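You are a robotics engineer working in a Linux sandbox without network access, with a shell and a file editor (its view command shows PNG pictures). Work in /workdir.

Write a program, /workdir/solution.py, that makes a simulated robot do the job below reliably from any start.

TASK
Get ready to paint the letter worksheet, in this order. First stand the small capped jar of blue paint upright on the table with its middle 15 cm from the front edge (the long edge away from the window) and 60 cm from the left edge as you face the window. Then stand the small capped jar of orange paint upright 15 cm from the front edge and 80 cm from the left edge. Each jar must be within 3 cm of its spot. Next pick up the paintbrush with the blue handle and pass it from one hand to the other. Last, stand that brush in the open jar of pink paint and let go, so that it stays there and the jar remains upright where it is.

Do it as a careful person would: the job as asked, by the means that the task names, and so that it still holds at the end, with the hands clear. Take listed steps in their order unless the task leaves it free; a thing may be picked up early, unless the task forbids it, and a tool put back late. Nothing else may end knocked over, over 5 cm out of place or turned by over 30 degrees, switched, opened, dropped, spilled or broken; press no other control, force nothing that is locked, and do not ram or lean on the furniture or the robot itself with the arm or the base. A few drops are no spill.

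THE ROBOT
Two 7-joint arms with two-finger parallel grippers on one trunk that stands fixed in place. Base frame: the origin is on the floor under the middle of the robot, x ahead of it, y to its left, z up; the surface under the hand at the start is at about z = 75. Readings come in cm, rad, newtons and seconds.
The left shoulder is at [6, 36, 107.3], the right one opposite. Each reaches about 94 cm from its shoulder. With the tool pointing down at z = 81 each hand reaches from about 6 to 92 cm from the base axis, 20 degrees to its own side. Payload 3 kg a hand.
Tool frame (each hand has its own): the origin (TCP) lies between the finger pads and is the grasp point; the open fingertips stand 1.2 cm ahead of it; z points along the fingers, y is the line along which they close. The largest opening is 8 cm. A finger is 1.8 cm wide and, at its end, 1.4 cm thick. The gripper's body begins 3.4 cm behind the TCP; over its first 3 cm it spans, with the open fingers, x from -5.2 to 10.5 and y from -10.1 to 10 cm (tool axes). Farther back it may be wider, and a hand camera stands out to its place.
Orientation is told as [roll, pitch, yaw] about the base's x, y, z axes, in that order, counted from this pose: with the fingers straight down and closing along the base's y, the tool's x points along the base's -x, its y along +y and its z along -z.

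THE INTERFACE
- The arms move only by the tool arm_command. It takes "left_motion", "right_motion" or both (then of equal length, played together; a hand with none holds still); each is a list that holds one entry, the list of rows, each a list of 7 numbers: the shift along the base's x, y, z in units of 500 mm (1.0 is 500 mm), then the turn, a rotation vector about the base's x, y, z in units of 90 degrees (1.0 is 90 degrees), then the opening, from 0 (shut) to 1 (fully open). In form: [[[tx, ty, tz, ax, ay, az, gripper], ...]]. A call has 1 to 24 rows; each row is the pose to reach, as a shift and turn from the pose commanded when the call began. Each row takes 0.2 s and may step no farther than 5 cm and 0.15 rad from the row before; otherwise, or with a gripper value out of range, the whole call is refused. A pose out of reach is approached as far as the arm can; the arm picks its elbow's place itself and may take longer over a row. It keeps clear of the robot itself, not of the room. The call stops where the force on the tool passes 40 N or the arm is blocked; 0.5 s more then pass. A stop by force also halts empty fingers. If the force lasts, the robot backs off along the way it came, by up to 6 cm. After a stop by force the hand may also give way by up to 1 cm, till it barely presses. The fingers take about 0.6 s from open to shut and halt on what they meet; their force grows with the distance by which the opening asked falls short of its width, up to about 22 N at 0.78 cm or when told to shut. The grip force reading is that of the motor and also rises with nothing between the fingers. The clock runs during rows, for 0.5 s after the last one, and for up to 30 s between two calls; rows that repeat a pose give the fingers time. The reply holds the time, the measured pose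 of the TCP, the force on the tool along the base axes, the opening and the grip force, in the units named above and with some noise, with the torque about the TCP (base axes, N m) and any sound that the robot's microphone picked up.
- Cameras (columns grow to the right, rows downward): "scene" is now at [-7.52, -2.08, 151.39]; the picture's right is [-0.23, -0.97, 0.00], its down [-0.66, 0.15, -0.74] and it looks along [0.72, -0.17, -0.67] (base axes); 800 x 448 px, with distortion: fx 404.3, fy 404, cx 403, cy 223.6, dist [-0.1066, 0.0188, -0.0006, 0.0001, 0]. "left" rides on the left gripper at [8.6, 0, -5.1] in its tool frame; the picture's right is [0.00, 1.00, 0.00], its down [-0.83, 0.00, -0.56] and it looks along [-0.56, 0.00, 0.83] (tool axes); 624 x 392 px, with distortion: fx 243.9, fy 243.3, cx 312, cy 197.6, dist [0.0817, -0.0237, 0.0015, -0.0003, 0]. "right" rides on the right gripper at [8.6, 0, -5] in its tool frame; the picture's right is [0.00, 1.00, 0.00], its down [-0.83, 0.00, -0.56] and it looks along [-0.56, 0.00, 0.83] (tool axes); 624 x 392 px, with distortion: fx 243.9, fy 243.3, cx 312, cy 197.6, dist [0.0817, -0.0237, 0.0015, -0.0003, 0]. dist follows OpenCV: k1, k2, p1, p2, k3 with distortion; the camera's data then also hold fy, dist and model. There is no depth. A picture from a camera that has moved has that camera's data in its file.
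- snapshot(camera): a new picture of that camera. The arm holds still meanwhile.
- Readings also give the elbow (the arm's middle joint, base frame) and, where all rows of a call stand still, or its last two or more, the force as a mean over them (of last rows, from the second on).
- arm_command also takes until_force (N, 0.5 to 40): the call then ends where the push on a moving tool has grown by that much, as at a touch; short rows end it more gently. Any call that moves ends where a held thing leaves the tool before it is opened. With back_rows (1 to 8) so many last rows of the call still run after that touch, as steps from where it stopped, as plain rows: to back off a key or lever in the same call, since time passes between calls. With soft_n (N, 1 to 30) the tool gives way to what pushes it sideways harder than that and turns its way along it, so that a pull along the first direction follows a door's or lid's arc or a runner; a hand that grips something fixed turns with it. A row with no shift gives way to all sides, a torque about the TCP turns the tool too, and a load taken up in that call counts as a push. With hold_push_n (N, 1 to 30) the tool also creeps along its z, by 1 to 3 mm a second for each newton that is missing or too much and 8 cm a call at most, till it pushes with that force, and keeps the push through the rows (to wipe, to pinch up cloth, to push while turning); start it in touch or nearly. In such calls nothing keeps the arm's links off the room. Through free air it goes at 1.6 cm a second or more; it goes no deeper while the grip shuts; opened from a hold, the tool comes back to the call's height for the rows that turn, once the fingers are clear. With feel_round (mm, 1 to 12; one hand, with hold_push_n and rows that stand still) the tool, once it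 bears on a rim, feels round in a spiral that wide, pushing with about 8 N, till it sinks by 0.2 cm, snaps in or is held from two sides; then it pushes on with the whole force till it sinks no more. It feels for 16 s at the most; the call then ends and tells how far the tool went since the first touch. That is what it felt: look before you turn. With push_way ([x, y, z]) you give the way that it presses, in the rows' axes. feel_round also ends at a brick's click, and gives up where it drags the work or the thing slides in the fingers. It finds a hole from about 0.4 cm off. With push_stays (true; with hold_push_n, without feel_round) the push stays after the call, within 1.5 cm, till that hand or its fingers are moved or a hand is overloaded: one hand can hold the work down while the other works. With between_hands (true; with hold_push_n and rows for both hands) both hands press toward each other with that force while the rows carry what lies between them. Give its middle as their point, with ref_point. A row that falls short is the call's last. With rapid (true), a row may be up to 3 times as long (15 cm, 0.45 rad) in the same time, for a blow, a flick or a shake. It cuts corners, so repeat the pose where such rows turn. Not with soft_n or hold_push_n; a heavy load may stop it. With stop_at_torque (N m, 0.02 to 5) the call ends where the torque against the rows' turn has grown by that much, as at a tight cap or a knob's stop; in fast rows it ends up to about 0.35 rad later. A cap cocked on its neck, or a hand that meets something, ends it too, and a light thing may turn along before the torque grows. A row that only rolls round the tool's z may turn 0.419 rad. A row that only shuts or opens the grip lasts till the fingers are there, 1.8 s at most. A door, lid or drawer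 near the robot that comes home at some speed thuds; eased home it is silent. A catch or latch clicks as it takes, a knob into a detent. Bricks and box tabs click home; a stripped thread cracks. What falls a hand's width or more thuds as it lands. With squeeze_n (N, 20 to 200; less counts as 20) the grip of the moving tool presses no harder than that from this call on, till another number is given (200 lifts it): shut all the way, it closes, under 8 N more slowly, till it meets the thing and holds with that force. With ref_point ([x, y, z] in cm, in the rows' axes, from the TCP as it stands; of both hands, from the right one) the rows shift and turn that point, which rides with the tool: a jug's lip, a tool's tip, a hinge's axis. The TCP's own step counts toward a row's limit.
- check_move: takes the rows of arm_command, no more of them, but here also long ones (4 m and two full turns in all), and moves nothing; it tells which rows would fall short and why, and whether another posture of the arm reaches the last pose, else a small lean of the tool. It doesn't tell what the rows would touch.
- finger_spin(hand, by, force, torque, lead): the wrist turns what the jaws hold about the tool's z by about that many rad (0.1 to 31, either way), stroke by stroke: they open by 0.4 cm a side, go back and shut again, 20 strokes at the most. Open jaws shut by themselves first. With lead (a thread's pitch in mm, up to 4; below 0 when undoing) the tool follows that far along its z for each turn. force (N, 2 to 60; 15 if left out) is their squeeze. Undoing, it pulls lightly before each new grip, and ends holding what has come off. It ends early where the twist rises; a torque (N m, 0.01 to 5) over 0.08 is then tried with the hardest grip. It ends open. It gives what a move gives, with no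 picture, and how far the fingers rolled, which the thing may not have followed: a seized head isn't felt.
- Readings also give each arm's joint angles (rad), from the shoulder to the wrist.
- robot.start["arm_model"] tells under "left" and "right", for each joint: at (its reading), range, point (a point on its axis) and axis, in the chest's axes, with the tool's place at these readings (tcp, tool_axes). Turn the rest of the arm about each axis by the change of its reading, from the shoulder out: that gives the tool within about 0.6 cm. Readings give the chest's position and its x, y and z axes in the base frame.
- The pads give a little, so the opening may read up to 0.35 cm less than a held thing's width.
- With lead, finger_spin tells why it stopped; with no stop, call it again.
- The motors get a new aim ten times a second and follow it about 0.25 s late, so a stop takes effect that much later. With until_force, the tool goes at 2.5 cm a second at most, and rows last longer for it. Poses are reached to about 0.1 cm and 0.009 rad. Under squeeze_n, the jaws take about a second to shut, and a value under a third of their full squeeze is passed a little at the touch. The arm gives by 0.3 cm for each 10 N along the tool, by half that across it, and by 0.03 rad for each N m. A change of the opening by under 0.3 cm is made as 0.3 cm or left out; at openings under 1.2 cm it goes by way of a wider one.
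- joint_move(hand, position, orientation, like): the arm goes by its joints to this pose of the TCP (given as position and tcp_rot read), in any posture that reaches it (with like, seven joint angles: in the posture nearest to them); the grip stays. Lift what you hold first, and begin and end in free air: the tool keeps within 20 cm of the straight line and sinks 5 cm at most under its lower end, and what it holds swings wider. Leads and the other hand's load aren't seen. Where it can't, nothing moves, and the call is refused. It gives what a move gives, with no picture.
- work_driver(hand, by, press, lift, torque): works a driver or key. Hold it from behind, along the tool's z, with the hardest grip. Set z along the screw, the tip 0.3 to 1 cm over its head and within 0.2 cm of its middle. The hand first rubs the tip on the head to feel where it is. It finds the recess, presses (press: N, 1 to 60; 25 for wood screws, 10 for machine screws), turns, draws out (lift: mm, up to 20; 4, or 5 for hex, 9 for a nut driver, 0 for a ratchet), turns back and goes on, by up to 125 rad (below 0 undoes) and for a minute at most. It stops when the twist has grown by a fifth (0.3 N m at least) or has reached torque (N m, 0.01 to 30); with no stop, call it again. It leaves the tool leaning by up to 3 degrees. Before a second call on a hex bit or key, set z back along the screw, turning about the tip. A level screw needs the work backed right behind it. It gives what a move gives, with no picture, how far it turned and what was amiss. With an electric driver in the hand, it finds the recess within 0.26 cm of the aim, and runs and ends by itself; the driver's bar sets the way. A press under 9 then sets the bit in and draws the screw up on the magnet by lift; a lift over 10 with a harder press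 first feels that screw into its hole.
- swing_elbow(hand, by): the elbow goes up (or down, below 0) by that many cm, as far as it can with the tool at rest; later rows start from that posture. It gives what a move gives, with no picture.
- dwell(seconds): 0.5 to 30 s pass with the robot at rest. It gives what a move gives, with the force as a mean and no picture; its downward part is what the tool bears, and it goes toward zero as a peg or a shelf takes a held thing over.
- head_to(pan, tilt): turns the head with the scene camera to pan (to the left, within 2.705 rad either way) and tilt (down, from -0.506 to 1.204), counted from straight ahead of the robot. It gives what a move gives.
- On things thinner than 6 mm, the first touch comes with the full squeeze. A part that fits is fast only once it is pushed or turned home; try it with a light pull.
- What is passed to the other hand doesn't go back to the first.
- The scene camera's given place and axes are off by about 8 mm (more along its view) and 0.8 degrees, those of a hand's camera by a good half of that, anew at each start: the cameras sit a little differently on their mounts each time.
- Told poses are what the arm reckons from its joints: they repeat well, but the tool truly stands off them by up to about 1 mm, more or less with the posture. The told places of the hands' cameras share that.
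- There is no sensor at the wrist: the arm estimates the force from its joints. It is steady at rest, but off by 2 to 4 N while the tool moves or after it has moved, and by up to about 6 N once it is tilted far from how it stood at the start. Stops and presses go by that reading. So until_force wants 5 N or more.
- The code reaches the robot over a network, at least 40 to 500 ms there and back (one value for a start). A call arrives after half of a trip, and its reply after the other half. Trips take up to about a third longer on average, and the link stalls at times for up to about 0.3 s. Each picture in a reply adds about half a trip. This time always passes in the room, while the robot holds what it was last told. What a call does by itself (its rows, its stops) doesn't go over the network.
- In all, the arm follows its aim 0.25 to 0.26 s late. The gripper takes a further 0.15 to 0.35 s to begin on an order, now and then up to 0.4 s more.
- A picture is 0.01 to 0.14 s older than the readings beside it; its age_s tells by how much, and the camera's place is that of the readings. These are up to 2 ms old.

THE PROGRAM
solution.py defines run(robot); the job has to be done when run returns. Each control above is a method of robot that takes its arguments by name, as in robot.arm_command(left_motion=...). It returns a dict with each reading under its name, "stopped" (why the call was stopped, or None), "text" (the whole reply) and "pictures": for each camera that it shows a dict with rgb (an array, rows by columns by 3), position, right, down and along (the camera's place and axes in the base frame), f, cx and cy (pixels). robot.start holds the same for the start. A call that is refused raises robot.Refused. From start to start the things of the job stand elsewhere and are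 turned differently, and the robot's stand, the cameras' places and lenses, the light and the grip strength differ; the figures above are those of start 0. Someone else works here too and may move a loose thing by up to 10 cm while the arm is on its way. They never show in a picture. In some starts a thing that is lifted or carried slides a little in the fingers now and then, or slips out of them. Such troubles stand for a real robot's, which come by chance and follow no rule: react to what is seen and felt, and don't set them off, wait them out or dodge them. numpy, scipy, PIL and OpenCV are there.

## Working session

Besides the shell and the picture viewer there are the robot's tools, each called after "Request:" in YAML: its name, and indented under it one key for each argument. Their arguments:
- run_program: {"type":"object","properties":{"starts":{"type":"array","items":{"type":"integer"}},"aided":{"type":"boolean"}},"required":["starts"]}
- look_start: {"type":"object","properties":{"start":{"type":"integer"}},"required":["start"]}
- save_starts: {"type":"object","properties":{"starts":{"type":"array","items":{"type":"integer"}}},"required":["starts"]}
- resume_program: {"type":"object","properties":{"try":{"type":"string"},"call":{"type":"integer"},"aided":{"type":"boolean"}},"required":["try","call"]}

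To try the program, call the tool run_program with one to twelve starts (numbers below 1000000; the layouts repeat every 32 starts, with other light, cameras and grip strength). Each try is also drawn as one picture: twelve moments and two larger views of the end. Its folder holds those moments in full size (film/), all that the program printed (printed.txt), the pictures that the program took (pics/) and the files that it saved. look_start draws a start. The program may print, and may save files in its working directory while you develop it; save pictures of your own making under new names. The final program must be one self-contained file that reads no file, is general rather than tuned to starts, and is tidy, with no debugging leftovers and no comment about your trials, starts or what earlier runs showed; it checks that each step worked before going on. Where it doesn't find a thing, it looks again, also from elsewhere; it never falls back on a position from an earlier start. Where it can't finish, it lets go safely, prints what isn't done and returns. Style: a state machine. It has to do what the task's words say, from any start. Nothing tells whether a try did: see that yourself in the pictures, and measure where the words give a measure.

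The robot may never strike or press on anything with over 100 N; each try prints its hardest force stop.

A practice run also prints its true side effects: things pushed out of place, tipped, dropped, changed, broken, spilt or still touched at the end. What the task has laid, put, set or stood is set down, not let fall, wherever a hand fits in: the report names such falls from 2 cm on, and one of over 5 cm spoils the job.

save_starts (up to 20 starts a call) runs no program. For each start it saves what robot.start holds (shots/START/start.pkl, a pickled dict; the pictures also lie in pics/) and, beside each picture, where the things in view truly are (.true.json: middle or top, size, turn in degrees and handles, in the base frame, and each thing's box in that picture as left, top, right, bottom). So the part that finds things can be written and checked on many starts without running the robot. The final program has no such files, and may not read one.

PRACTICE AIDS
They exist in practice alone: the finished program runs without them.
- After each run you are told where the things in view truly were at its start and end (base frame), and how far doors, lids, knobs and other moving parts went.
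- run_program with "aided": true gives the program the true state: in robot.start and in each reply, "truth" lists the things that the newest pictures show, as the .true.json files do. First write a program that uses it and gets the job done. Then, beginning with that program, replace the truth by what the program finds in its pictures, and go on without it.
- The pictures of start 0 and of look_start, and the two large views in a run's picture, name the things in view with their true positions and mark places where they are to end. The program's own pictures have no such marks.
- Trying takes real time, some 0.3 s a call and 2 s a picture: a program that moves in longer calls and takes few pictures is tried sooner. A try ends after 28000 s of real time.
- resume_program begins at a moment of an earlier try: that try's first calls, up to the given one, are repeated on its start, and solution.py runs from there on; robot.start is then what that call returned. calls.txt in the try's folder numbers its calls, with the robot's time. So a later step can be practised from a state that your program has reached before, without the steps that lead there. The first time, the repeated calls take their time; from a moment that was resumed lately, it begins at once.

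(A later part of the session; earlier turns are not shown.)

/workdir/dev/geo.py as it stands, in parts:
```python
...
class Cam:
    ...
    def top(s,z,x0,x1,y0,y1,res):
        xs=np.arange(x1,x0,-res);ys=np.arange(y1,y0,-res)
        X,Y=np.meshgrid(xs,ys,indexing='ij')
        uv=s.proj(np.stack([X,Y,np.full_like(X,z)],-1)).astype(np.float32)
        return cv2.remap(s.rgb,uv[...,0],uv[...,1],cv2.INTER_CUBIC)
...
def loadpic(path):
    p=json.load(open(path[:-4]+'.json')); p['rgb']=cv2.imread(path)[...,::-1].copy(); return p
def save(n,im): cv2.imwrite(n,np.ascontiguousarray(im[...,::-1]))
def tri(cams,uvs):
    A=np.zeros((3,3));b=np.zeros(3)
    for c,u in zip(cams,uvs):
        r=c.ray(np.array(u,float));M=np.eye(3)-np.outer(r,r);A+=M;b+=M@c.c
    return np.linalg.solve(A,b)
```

View /tmp/t0.png

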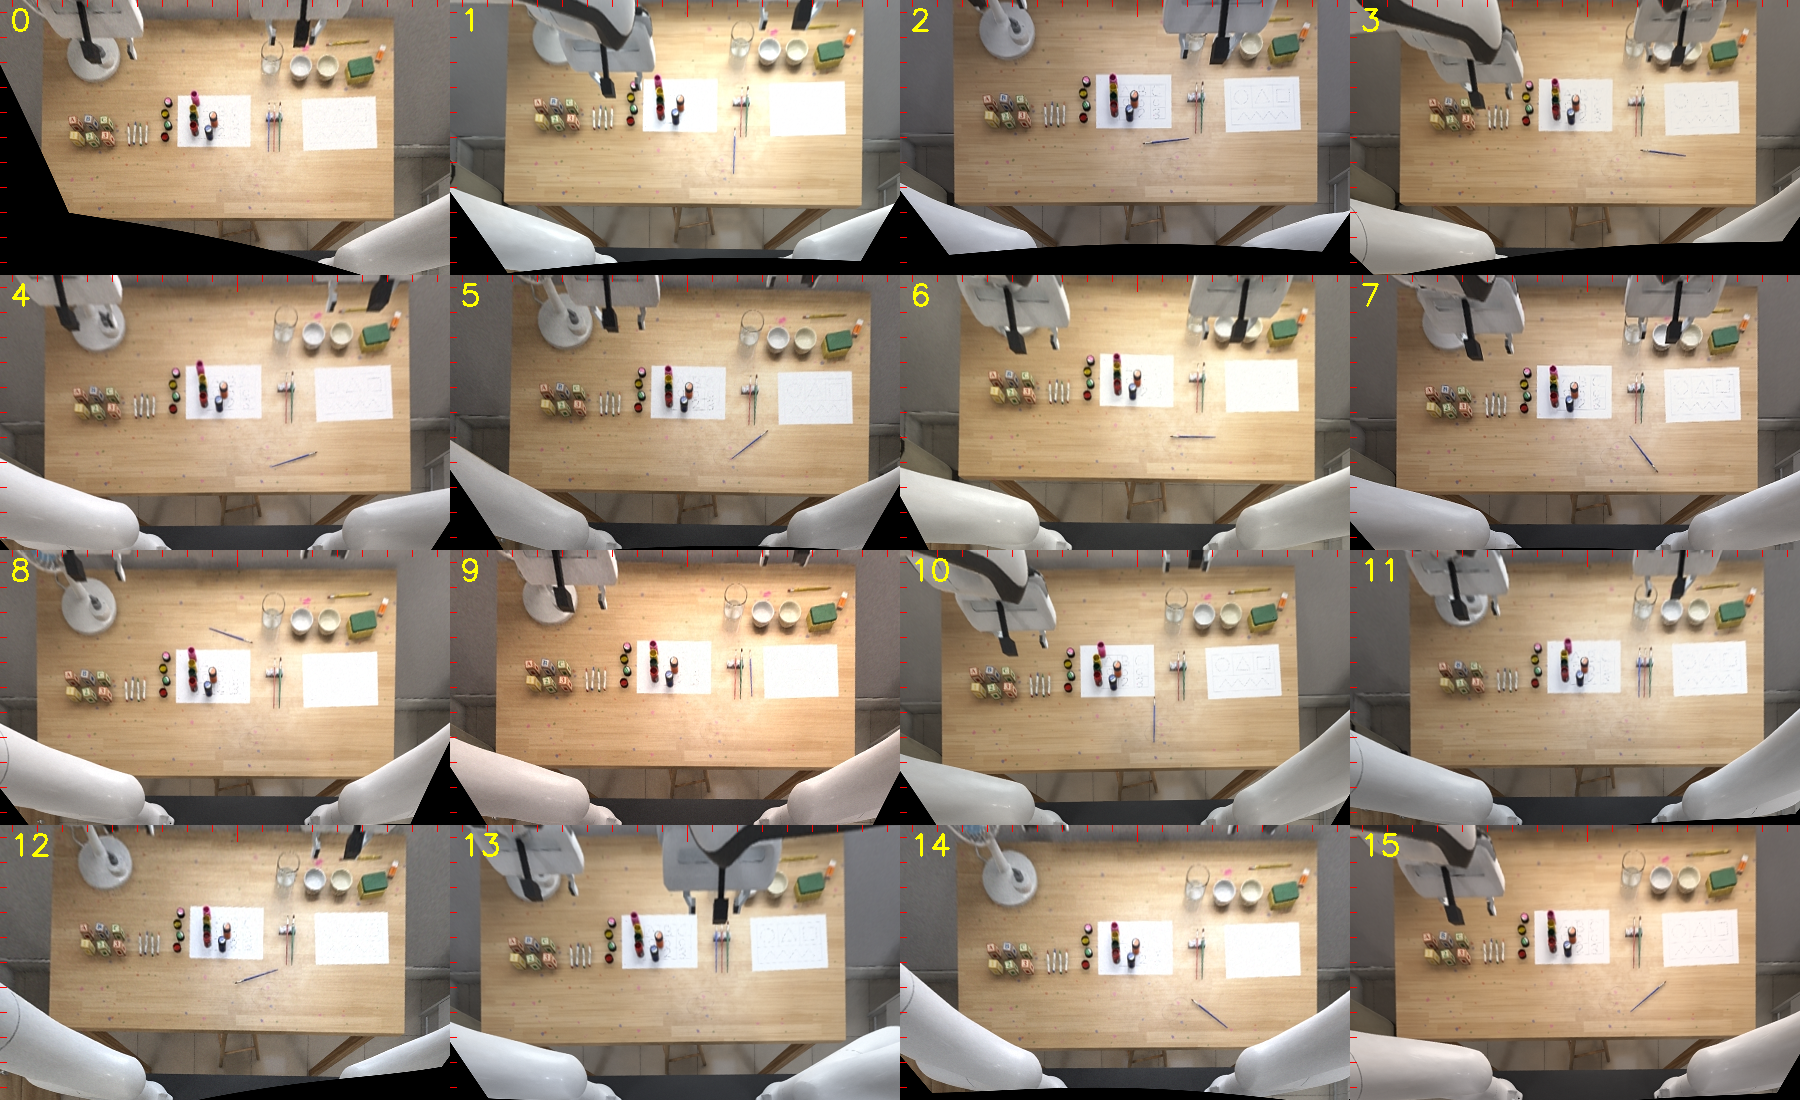

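View /tmp/t16.png

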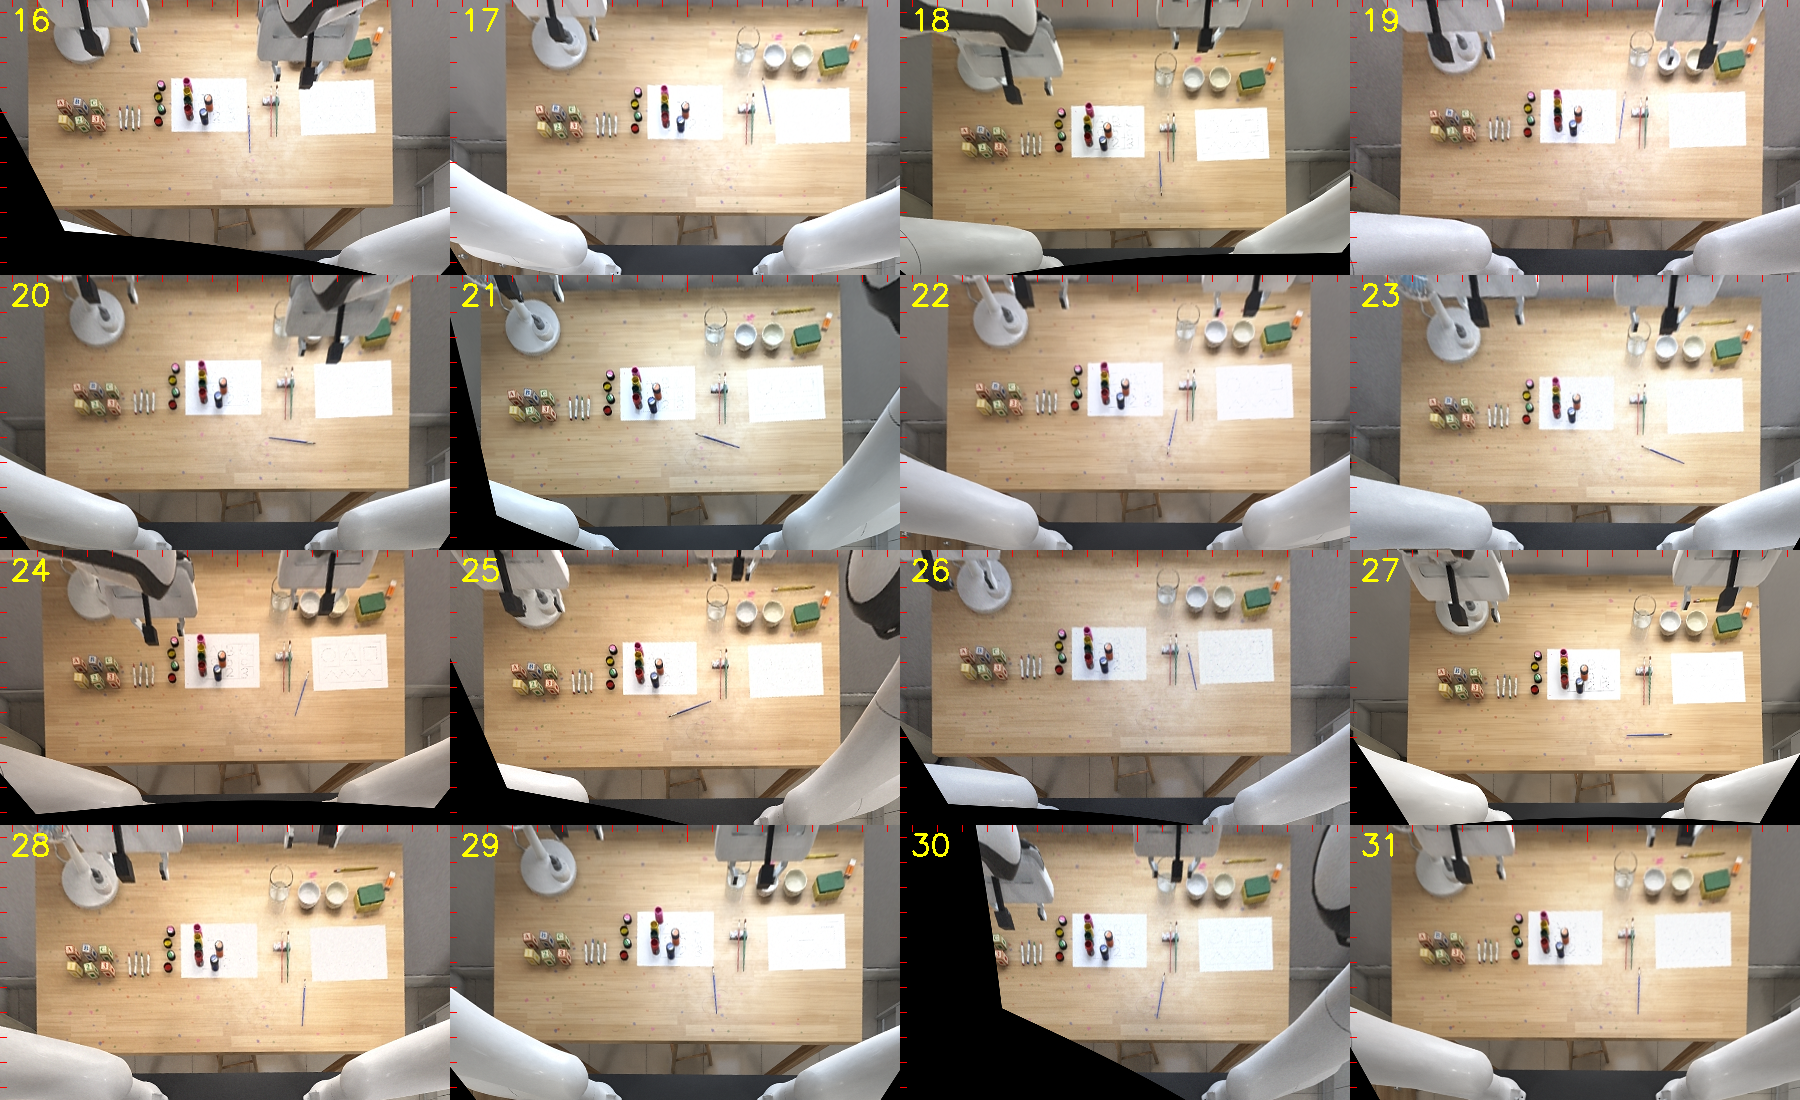

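```bash
cd /workdir; cat > solution.py <<'E'
import numpy as np, pickle
from scipy.spatial.transform import Rotation as Rot
R0=np.diag([-1.,1,-1])
def run(robot):
    st=[robot.start]
    print([k for k in robot.start], dir(robot))
    print(robot.start.get('truth'))
    def pose(h):
        r=st[0]; return np.array(r[h+'_position']), Rot.from_euler('xyz',r[h+'_tcp_rot'])
    def go(h,p,e,g=1,**kw):
        p0,r0=pose(h); d=np.array(p)-p0; w=(Rot.from_euler('xyz',e)*r0.inv()).as_rotvec()
        n=int(max(np.linalg.norm(d)/3,np.linalg.norm(w)/.12,2))+1
        rows=[[*(d*k/n/50),*(w*k/n/(np.pi/2)),g] for k in range(1,n+1)]
        st[0]=robot.arm_command(**{h+'_motion':[[list(map(float,r)) for r in rows]]},**kw)
        print(st[0]['text'], list(st[0]['pictures']))
    go('left',[64,14,92],[0,0,0]); robot.snapshot(camera='left')
    go('left',[70,14,86],[0,0,0]); robot.snapshot(camera='left')
    go('left',[62,16,86],[0,-0.8,0]); robot.snapshot(camera='left')
    go('left',[50,30,100],[0,0,0])
    go('right',[66,-14,86],[0,0,0]); r=robot.snapshot(camera='right'); print(r['text'],r.get('truth'))
    go('right',[45,-14,82],[0,0,0],0)
    go('right',[45,-14,72],[0,0,0],0,until_force=6)
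    go('right',[45,-14,90],[0,0,0],0); robot.snapshot(camera='right')
E
```

```text
(no output)
```

Request:
run_program:
  starts: [0]
  aided: true

```text
start 0: the program ran to its end; ended at 24 s after 13 calls; force stops 0; side effects: none; picture: runs/004_start0/film.png
truly, at the start (base frame, cm): 
truly, at the end (base frame, cm): 
 -0.3, 1.7]
left_wrist_torque: [0.1, 0.03, -0.05]
left_finger_gap: 8.0
left_grasp_force: 0.0
left_joint angles: [0.658, -0.241, -0.517, 2.508, -0.164, 0.85, 0.26]
left_elbow: [7.99, 39.63, 139.68]
right_position: [44.97, -14.03, 82.03]
right_tcp_rot: [0.002, -0.009, -0.001]
right_wrist_force: [1.7, -1.1, -0.7]
right_wrist_torque: [0.1, 0.18, -0.01]
right_finger_gap: 0.0
right_grasp_force: 17.4
right_joint angles: [0.408, 0.232, 0.093, 2.573, -0.072, 0.33, 0.567]
right_elbow: [19.7, -29.21, 136.2]
right joints allow a turn about the tool's z of: [2.269, -4.887]
chest position: [-0.01, 0.0, 107.32]
chest axes: [[1.0, 0.0, 0.0], [0.0, 1.0, 0.0001], [0.0, -0.0001, 1.0]]
head pan, tilt: [-0.23, 0.738] []
t: 21.9
left_position: [50.04, 29.89, 99.86]
left_tcp_rot: [0.005, -0.003, -0.004]
left_wrist_force: [-0.6, -0.8, 0.8]
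left_wrist_torque: [0.03, 0.06, 0.0]
left_finger_gap: 8.0
left_grasp_force: 0.1
left_joint angles: [0.658, -0.241, -0.517, 2.508, -0.166, 0.848, 0.26]
left_elbow: [7.99, 39.63, 139.68]
right_position: [45.0, -14.0, 76.2]
right_tcp_rot: [0.002, 0.004, 0.0]
right_wrist_force: [0.8, -1.3, 3.0]
right_wrist_torque: [0.07, 0.09, -0.01]
right_finger_gap: 0.0
right_grasp_force: 17.1
right_joint angles: [0.429, 0.415, 0.061, 2.525, -0.101, 0.204, 0.586]
right_elbow: [24.2, -27.08, 132.89]
right joints allow a turn about the tool's z of: [2.443, -5.061]
chest position: [-0.02, 0.01, 107.32]
chest axes: [[1.0, 0.0, 0.0001], [0.0, 1.0, 0.0], [-0.0001, 0.0, 1.0]]
head pan, tilt: [-0.23, 0.738]
stopped in row 3 (right hand): the force on the tool changed by as much as was asked; the commanded pose now lies on the row's line, as far along as the tool got []
t: 23.7
left_position: [50.07, 29.89, 99.84]
left_tcp_rot: [0.005, -0.003, -0.004]
left_wrist_force: [-0.5, -1.2, 1.6]
left_wrist_torque: [0.08, 0.15, -0.04]
left_finger_gap: 8.0
left_grasp_force: 0.0
left_joint angles: [0.658, -0.241, -0.517, 2.508, -0.164, 0.848, 0.26]
left_elbow: [7.99, 39.63, 139.68]
right_position: [45.0, -14.0, 89.96]
right_tcp_rot: [-0.003, 0.0, 0.0]
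right_wrist_force: [0.5, -1.6, 1.0]
right_wrist_torque: [0.16, 0.16, -0.12]
right_finger_gap: 0.0
right_grasp_force: 17.5
right_joint angles: [0.391, 0.01, 0.122, 2.569, -0.007, 0.564, 0.52]
right_elbow: [13.51, -31.8, 138.8]
right joints allow a turn about the tool's z of: [1.396, -4.014]
chest position: [0.02, 0.01, 107.32]
chest axes: [[1.0, -0.0001, -0.0003], [0.0001, 1.0, 0.0], [0.0003, 0.0, 1.0]]
head pan, tilt: [-0.23, 0.738] []
```

```bash
cd /workdir/runs/004_start0; ls . pics film; head -c 2500 printed.txt; cat calls.txt; grep -v "^left_\|^right_\|^chest\|^head" printed.txt | tail -40
```

```text
.:
calls.txt
film
film.png
pics
printed.txt
solution.py

film:
00_0s.png
01_0s.png
02_6s.png
03_6s.png
04_12s.png
05_12s.png
06_18s.png
07_18s.png
08_24s.png
09_24s.png
10_24s.png
11_24s.png

pics:
000_left.json
000_left.png
000_right.json
000_right.png
000_scene.json
000_scene.png
002_left.json
002_left.png
005_left.json
005_left.png
007_left.json
007_left.png
011_right.json
011_right.png
017_right.json
017_right.png
['stopped', 'text', 't', 'left_position', 'left_tcp_rot', 'left_wrist_force', 'left_wrist_torque', 'left_finger_gap', 'left_grasp_force', 'left_joint angles', 'left_elbow', 'right_position', 'right_tcp_rot', 'right_wrist_force', 'right_wrist_torque', 'right_finger_gap', 'right_grasp_force', 'right_joint angles', 'right_elbow', 'chest position', 'chest axes', 'head pan, tilt', 'truth', 'pictures', 'arm_model'] ['Refused', '__class__', '__delattr__', '__dict__', '__dir__', '__doc__', '__eq__', '__firstlineno__', '__format__', '__ge__', '__getattr__', '__getattribute__', '__getstate__', '__gt__', '__hash__', '__init__', '__init_subclass__', '__le__', '__lt__', '__module__', '__ne__', '__new__', '__reduce__', '__reduce_ex__', '__repr__', '__setattr__', '__sizeof__',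 '__static_attributes__', '__str__', '__subclasshook__', '__weakref__', '_answer', '_n', 'start']
[]
t: 3.1
left_position: [64.07, 14.12, 92.11]
left_tcp_rot: [-0.001, -0.002, -0.002]
left_wrist_force: [-1.1, -0.3, 2.2]
left_wrist_torque: [0.01, -0.21, 0.02]
left_finger_gap: 8.0
left_grasp_force: 0.1
left_joint angles: [0.22, 0.398, 0.15, 1.939, -0.079, 0.81, 0.41]
left_elbow: [24.98, 30.5, 133.28]
right_position: [54.89, -12.76, 108.79]
right_tcp_rot: [0.0, 0.0, 0.0]
right_wrist_force: [-0.2, 0.3, 0.4]
right_wrist_torque: [-0.02, 0.0, -0.03]
right_finger_gap: 8.0
right_grasp_force: 0.0
right_joint angles: [0.339, -0.031, 0.103, 2.061, 0.003, 1.112, 0.442]
right_elbow: [12.51, -32.8, 139.09]
left joints allow a turn about the tool's z of: [4.538, -1.745]
chest position: [-0.01, 0.01, 107.32]
chest axes: [[1.0, 0.0, 0.0], [0.0, 1.0, 0.0], [0.0, 0.0, 1.0]]
head pan, tilt: [-0.23, 0.738] []
t: 5.8
left_position: [69.93, 13.89, 85.97]
left_tcp_rot: [-0.001, -0.002, -0.002]
left_wrist_force: [0.3, 1.6, 2.2]
left_wrist_torque: [-0.18, 0.15, -0.13]
left_finger_gap: 8.0
left_grasp_force: 0.1
left_joint angles: [0.223, 0.649, 0.124, 1.698, -0.103, 0.799, 0.393]
left_elbow: [30.8, 29.29, 127.51]
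right_position: [54.89, -12.76, 108.79]
right_tcp_rot: [0.0, 0.0, 0.0]
right_wrist_force: [0.3, 0.2, 0.8]
right_wrist_torque: [-0.02, 0.16, 0.01]
right_finger_gap: 8.0
right_grasp_force: 0.0
right_joint angles: [0.339, -0.031, 0.103, 2.061, 0.003, 1.112, 0.442]
right_elbow: [12.51, -32.8, 139.09]
left joints allow a turn about the tool's z of: [4.538, -2.269]
chest position: [-0.01, 0.01, 107.32]
chest axes: [[1.0, 0.0, 0.0], [0.0, 1.0, 0.0], [0.0, 0.0, 1.0]]
head pan, tilt: [-0.23, 0.738] []
t: 8.6
left_position: [621 3.1 s arm_command
2 3.4 s snapshot
3 5.8 s arm_command
4 6.1 s snapshot
5 8.6 s arm_command
6 8.9 s snapshot
7 12.4 s arm_command
8 15.2 s arm_command
9 15.6 s snapshot
10 18.2 s arm_command
11 21.9 s arm_command
12 23.7 s arm_command
13 24.1 s snapshot
['stopped', 'text', 't', 'left_position', 'left_tcp_rot', 'left_wrist_force', 'left_wrist_torque', 'left_finger_gap', 'left_grasp_force', 'left_joint angles', 'left_elbow', 'right_position', 'right_tcp_rot', 'right_wrist_force', 'right_wrist_torque', 'right_finger_gap', 'right_grasp_force', 'right_joint angles', 'right_elbow', 'chest position', 'chest axes', 'head pan, tilt', 'truth', 'pictures', 'arm_model'] ['Refused', '__class__', '__delattr__', '__dict__', '__dir__', '__doc__', '__eq__', '__firstlineno__', '__format__', '__ge__', '__getattr__', '__getattribute__', '__getstate__', '__gt__', '__hash__', '__init__', '__init_subclass__', '__le__', '__lt__', '__module__', '__ne__', '__new__', '__reduce__', '__reduce_ex__', '__repr__', '__setattr__', '__sizeof__', '__static_attributes__', '__str__', '__subclasshook__', '__weakref__', '_answer', '_n', 'start']
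[]
t: 3.1
left joints allow a turn about the tool's z of: [4.538, -1.745]
t: 5.8
left joints allow a turn about the tool's z of: [4.538, -2.269]
t: 8.6
left joints allow a turn about the tool's z of: [5.236, -2.269]
t: 12.4
left joints allow a turn about the tool's z of: [4.538, -1.92]
t: 15.2
right joints allow a turn about the tool's z of: [2.269, -4.538]
taken []
t: 18.2
right joints allow a turn about the tool's z of: [2.269, -4.887]
t: 21.9
right joints allow a turn about the tool's z of: [2.443, -5.061]
stopped in row 3 (right hand): the force on the tool changed by as much as was asked; the commanded pose now lies on the row's line, as far along as the tool got []
t: 23.7
right joints allow a turn about the tool's z of: [1.396, -4.014]
```

View /workdir/runs/004_start0/film.png

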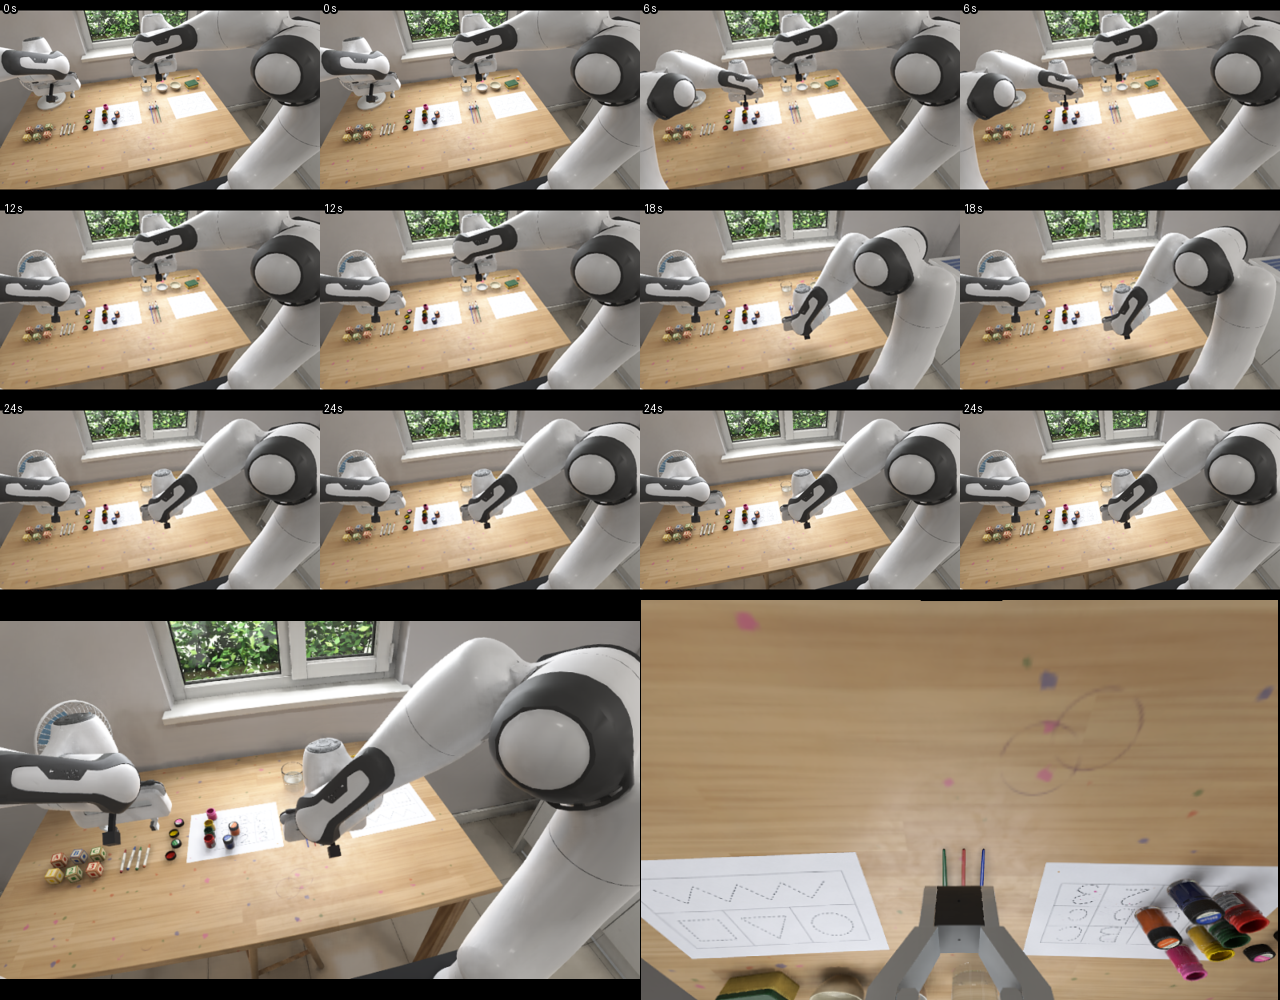

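```bash
cd /workdir/runs/004_start0/pics; python3 -c "
import cv2,numpy as np
ims=[cv2.resize(cv2.imread(n+'.png'),None,fx=1.5,fy=1.5,interpolation=cv2.INTER_CUBIC) for n in ['002_left','005_left','007_left','011_right']]
cv2.imwrite('/tmp/z.png',np.vstack([np.hstack(ims[:2]),np.hstack(ims[2:])]))"
```

```text
(no output)
```

View /tmp/z.png

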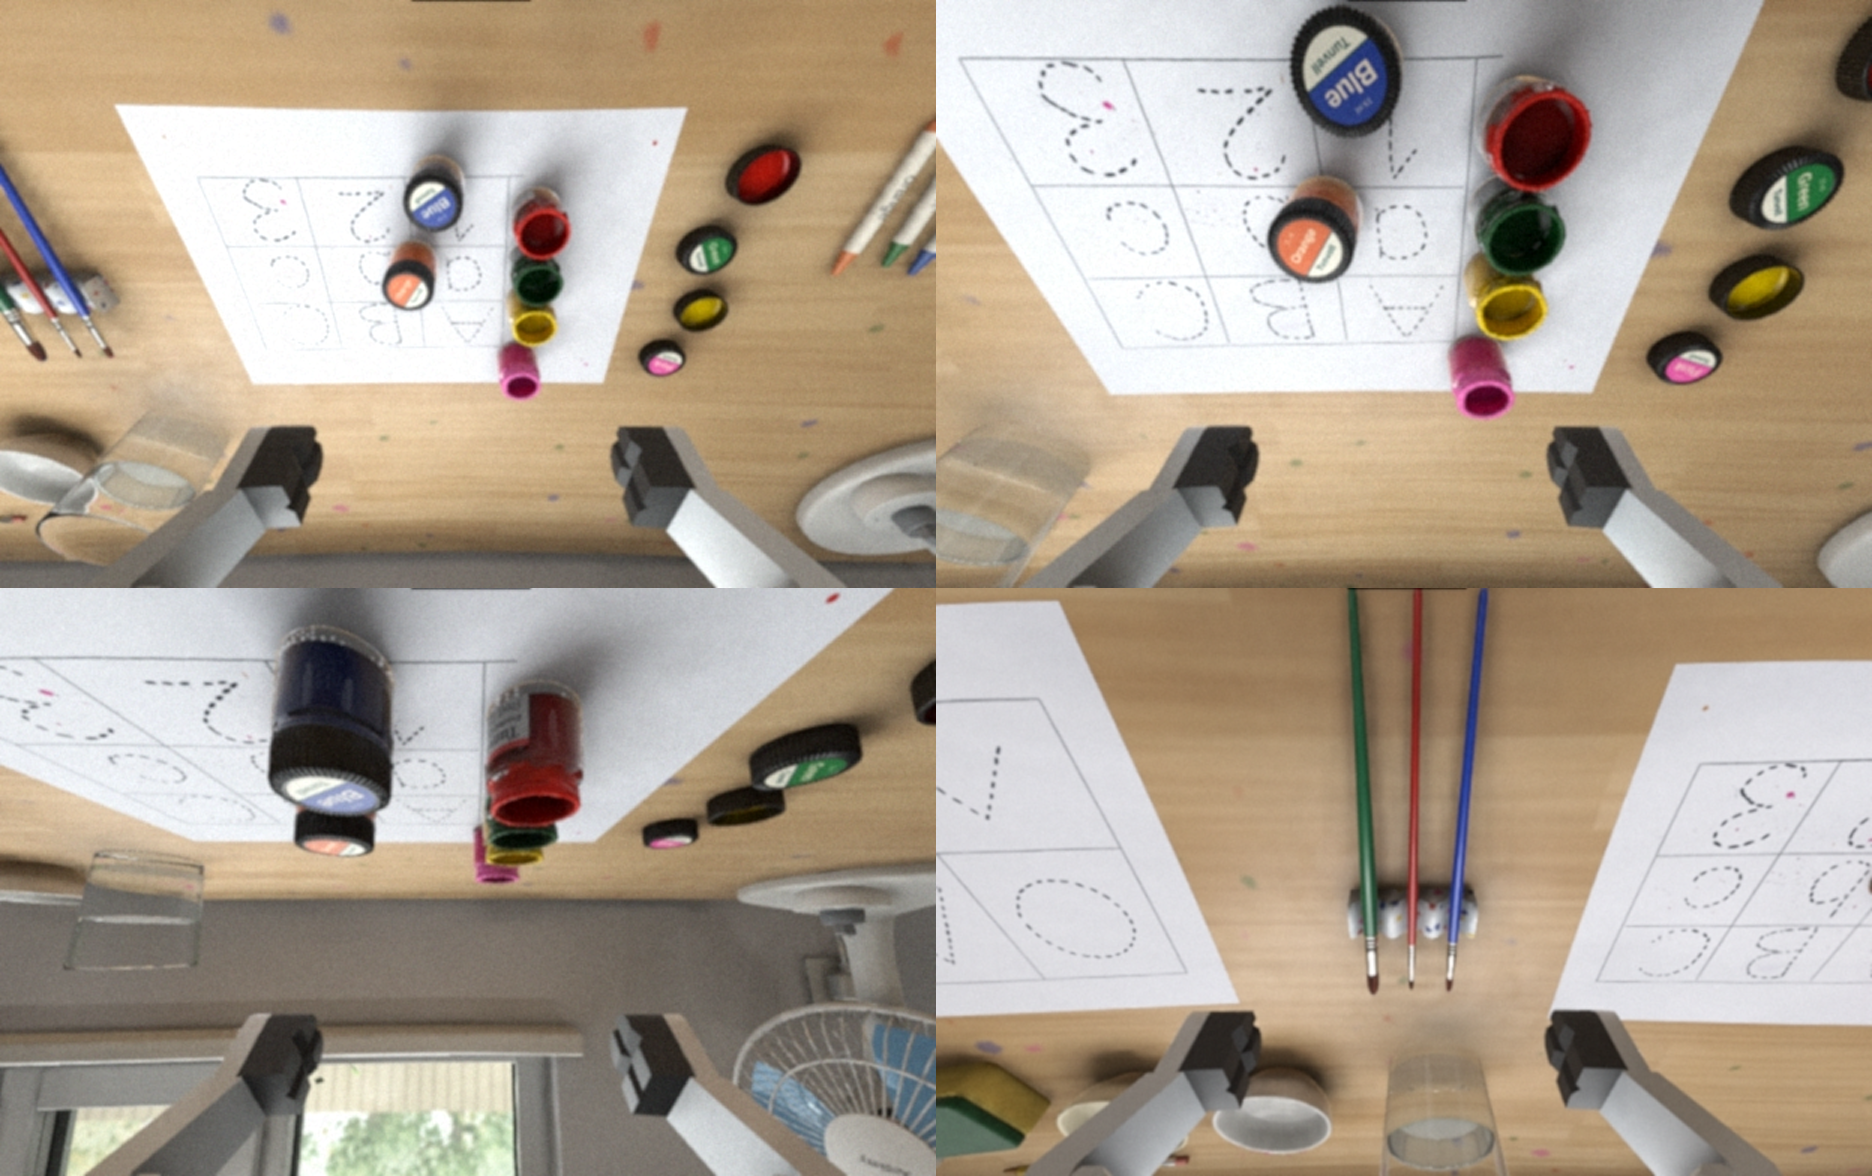

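```bash
cd /workdir/dev; python3 -c "
from geo import *
P='/workdir/runs/004_start0/pics/'
a,b,c,d,e,f=[Cam(loadpic(P+n+'.png')) for n in ['002_left','005_left','007_left','011_right','000_right','000_left']]
u=lambda x,y,ox=0,oy=0:((x-ox+.5)/1.5-.5,(y-oy+.5)/1.5-.5)
print('blue',tri([a,b,c],[u(434,202),u(1345,71,936),u(330,791,0,588)]))
print('orange',tri([a,b,c],[u(408,289),u(1310,245,936),u(334,847,0,588)]))
print('red',tri([a,b,c],[u(543,233),u(1538,137,936),u(535,807,0,588)]))
print('pink',tri([a,b,c],[u(520,385),u(1486,398,936),u(497,877,0,588)]))
ims=[]
for z in (75,78.8,79.3):
  row=[]
  for cam in (a,b,f):
    im=cam.top(z,56,80,4,24,0.04)
    for x in range(56,80,1): cv2.line(im,(0,int((80-x)/.04)),(6+10*(x%5==0),int((80-x)/.04)),(255,0,0))
    for y in range(4,24,1): cv2.line(im,(int((24-y)/.04),0),(int((24-y)/.04),6+10*(y%5==0)),(255,0,0))
    row.append(im)
  ims.append(np.hstack(row))
save('/tmp/z.png',np.vstack(ims))
"
```

```text
blue [62.046473   12.28314809 78.98308354]
orange [67.25734751 10.51856829 79.09244026]
red [63.84695124 18.13636523 78.66902813]
pink [75.94673634 17.91973872 78.61156416]
```

View /tmp/z.png

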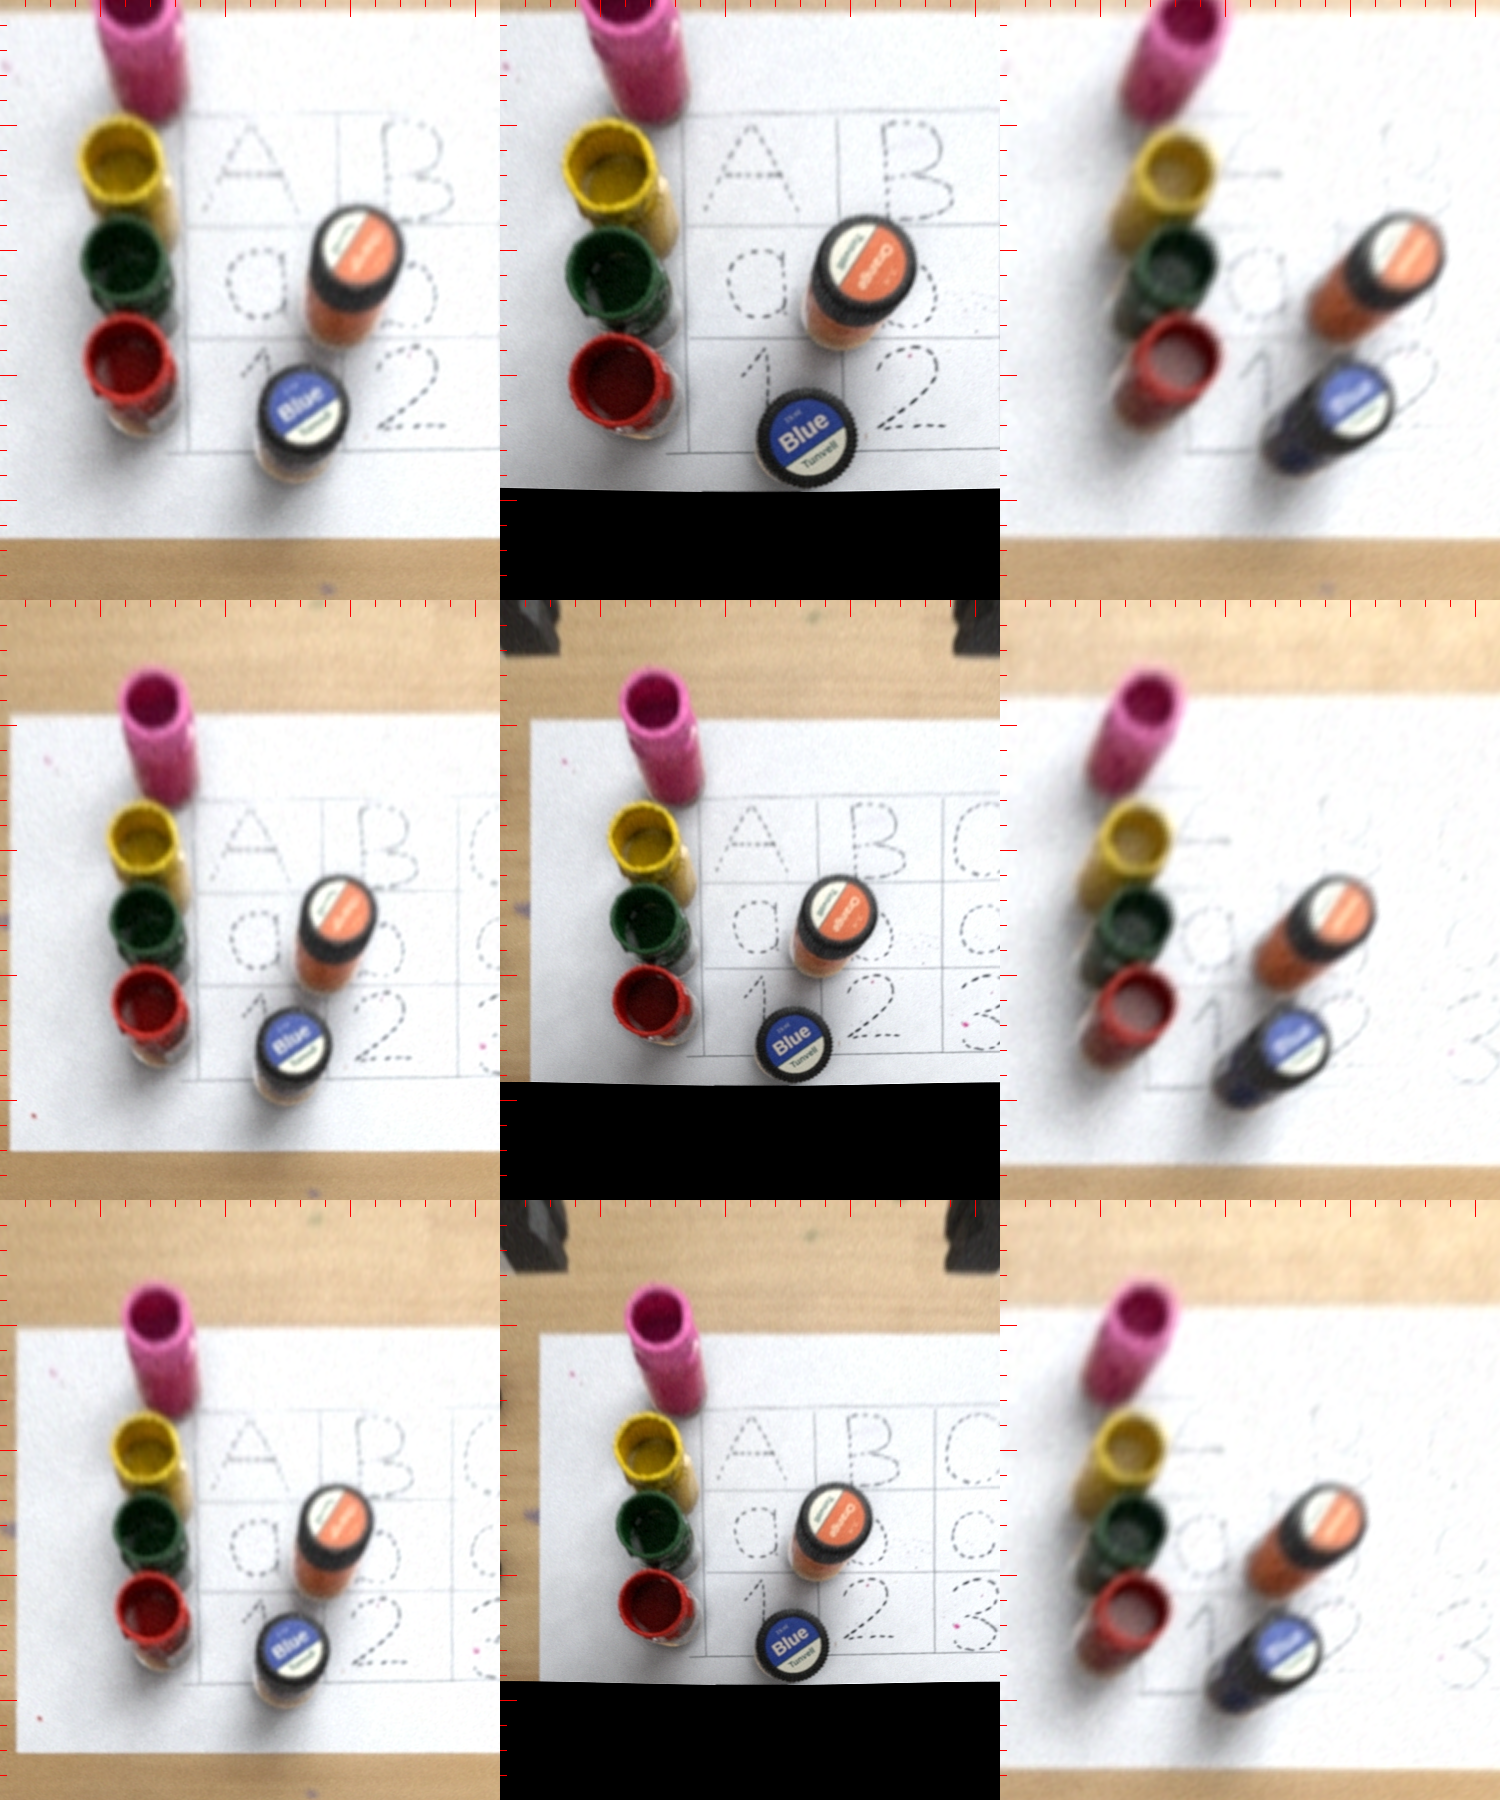

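```bash
cd /workdir; cat > dev/motion0.py <<'E'
import numpy as np, pickle
from scipy.spatial.transform import Rotation as Rot
DOWN=np.diag([-1.,1,-1])
YAWMID={'left':-1.2,'right':1.2}
def orient(yaw,tilt=(0,0)):
    return Rot.from_rotvec([tilt[0],tilt[1],0])*Rot.from_rotvec([0,0,yaw])
def split(h,r):
    q=r.as_quat(); yaw=2*np.arctan2(q[2],q[3]); yaw=(yaw-YAWMID[h]+np.pi)%(2*np.pi)-np.pi+YAWMID[h]
    return yaw,(r*Rot.from_rotvec([0,0,-yaw])).as_rotvec()[:2]
class M:
    def __init__(s,robot): s.robot=robot; s.r=robot.start; s.g={'left':1.,'right':1.}
    def pose(s,h): return np.array(s.r[h+'_position']), Rot.from_euler('xyz',s.r[h+'_tcp_rot'])
    def go(s,h,p,yaw=None,tilt=(0,0),g=None,speed=3.5,**kw):
        p0,r0=s.pose(h); y0,t0=split(h,r0); p=np.array(p,float); tilt=np.array(tilt,float)
        if yaw is None: yaw=y0
        if g is not None: s.g[h]=g
        n=int(max(np.linalg.norm(p-p0)/speed,(abs(yaw-y0)+np.linalg.norm(tilt-t0))/.12,1))+1
        W=[(p0+(p-p0)*k/n,orient(y0+(yaw-y0)*k/n,t0+(tilt-t0)*k/n)) for k in range(n+1)]
        for i in range(0,n,22):
            pb,rb=W[i]
            rows=[[*((q-pb)/50),*((r*rb.inv()).as_rotvec()/(np.pi/2)),s.g[h]] for q,r in W[i+1:i+23]]
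            s.r=s.robot.arm_command(**{h+'_motion':[[list(map(float,r)) for r in rows]]},**kw)
            if s.r['stopped']: print('STOP',s.r['stopped']); break
        q,r=s.pose(h)
        print(h,'t',s.r['t'],'to',p,round(yaw,2),tilt,'err',(q-p).round(2),(r*orient(yaw,tilt).inv()).as_rotvec().round(3),'q',s.r[h+'_joint angles'],'F',s.r[h+'_wrist_force'],'gap',s.r[h+'_finger_gap'],[l for l in s.r['text'].split('\n') if not l.startswith(('left','right','t:','chest','head'))])
    def snap(s,c): return s.robot.snapshot(camera=c)['pictures'][c]
E
cp dev/motion0.py solution.py; cat >> solution.py <<'E'
def run(robot):
    m=M(robot)
    m.go('right',[48,-38,102],0)
    m.snap('right')
    m.go('left',[45,58,100],0.9); m.snap('left')
    m.go('left',[50,18,100],0); m.snap('left')
    m.go('left',[48,14,100],-1.57); m.snap('left')
    m.go('left',[58,10,98],-2.8); m.snap('left')
    m.go('left',[60,12,96],-0.8,(0.3,0.3)); m.snap('left')
    m.go('left',[64,12,92],0); m.snap('left')
    m.go('left',[45,40,102],0)
    m.go('right',[52,-10,100],0); m.snap('right')
    m.go('right',[48,-10,100],1.57); m.snap('right')
    m.go('right',[58,-8,98],2.8); m.snap('right')
    m.go('right',[60,-8,96],0.8,(-0.3,0.3)); m.snap('right')
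    m.go('right',[64,-8,92],0); m.snap('right')
    m.go('right',[42,-45,82],0,g=0)
    m.go('right',[42,-45,72],0,until_force=6)
    m.go('right',[42,-45,100],0)
    m.snap('scene')
E
```

```text
(no output)
```

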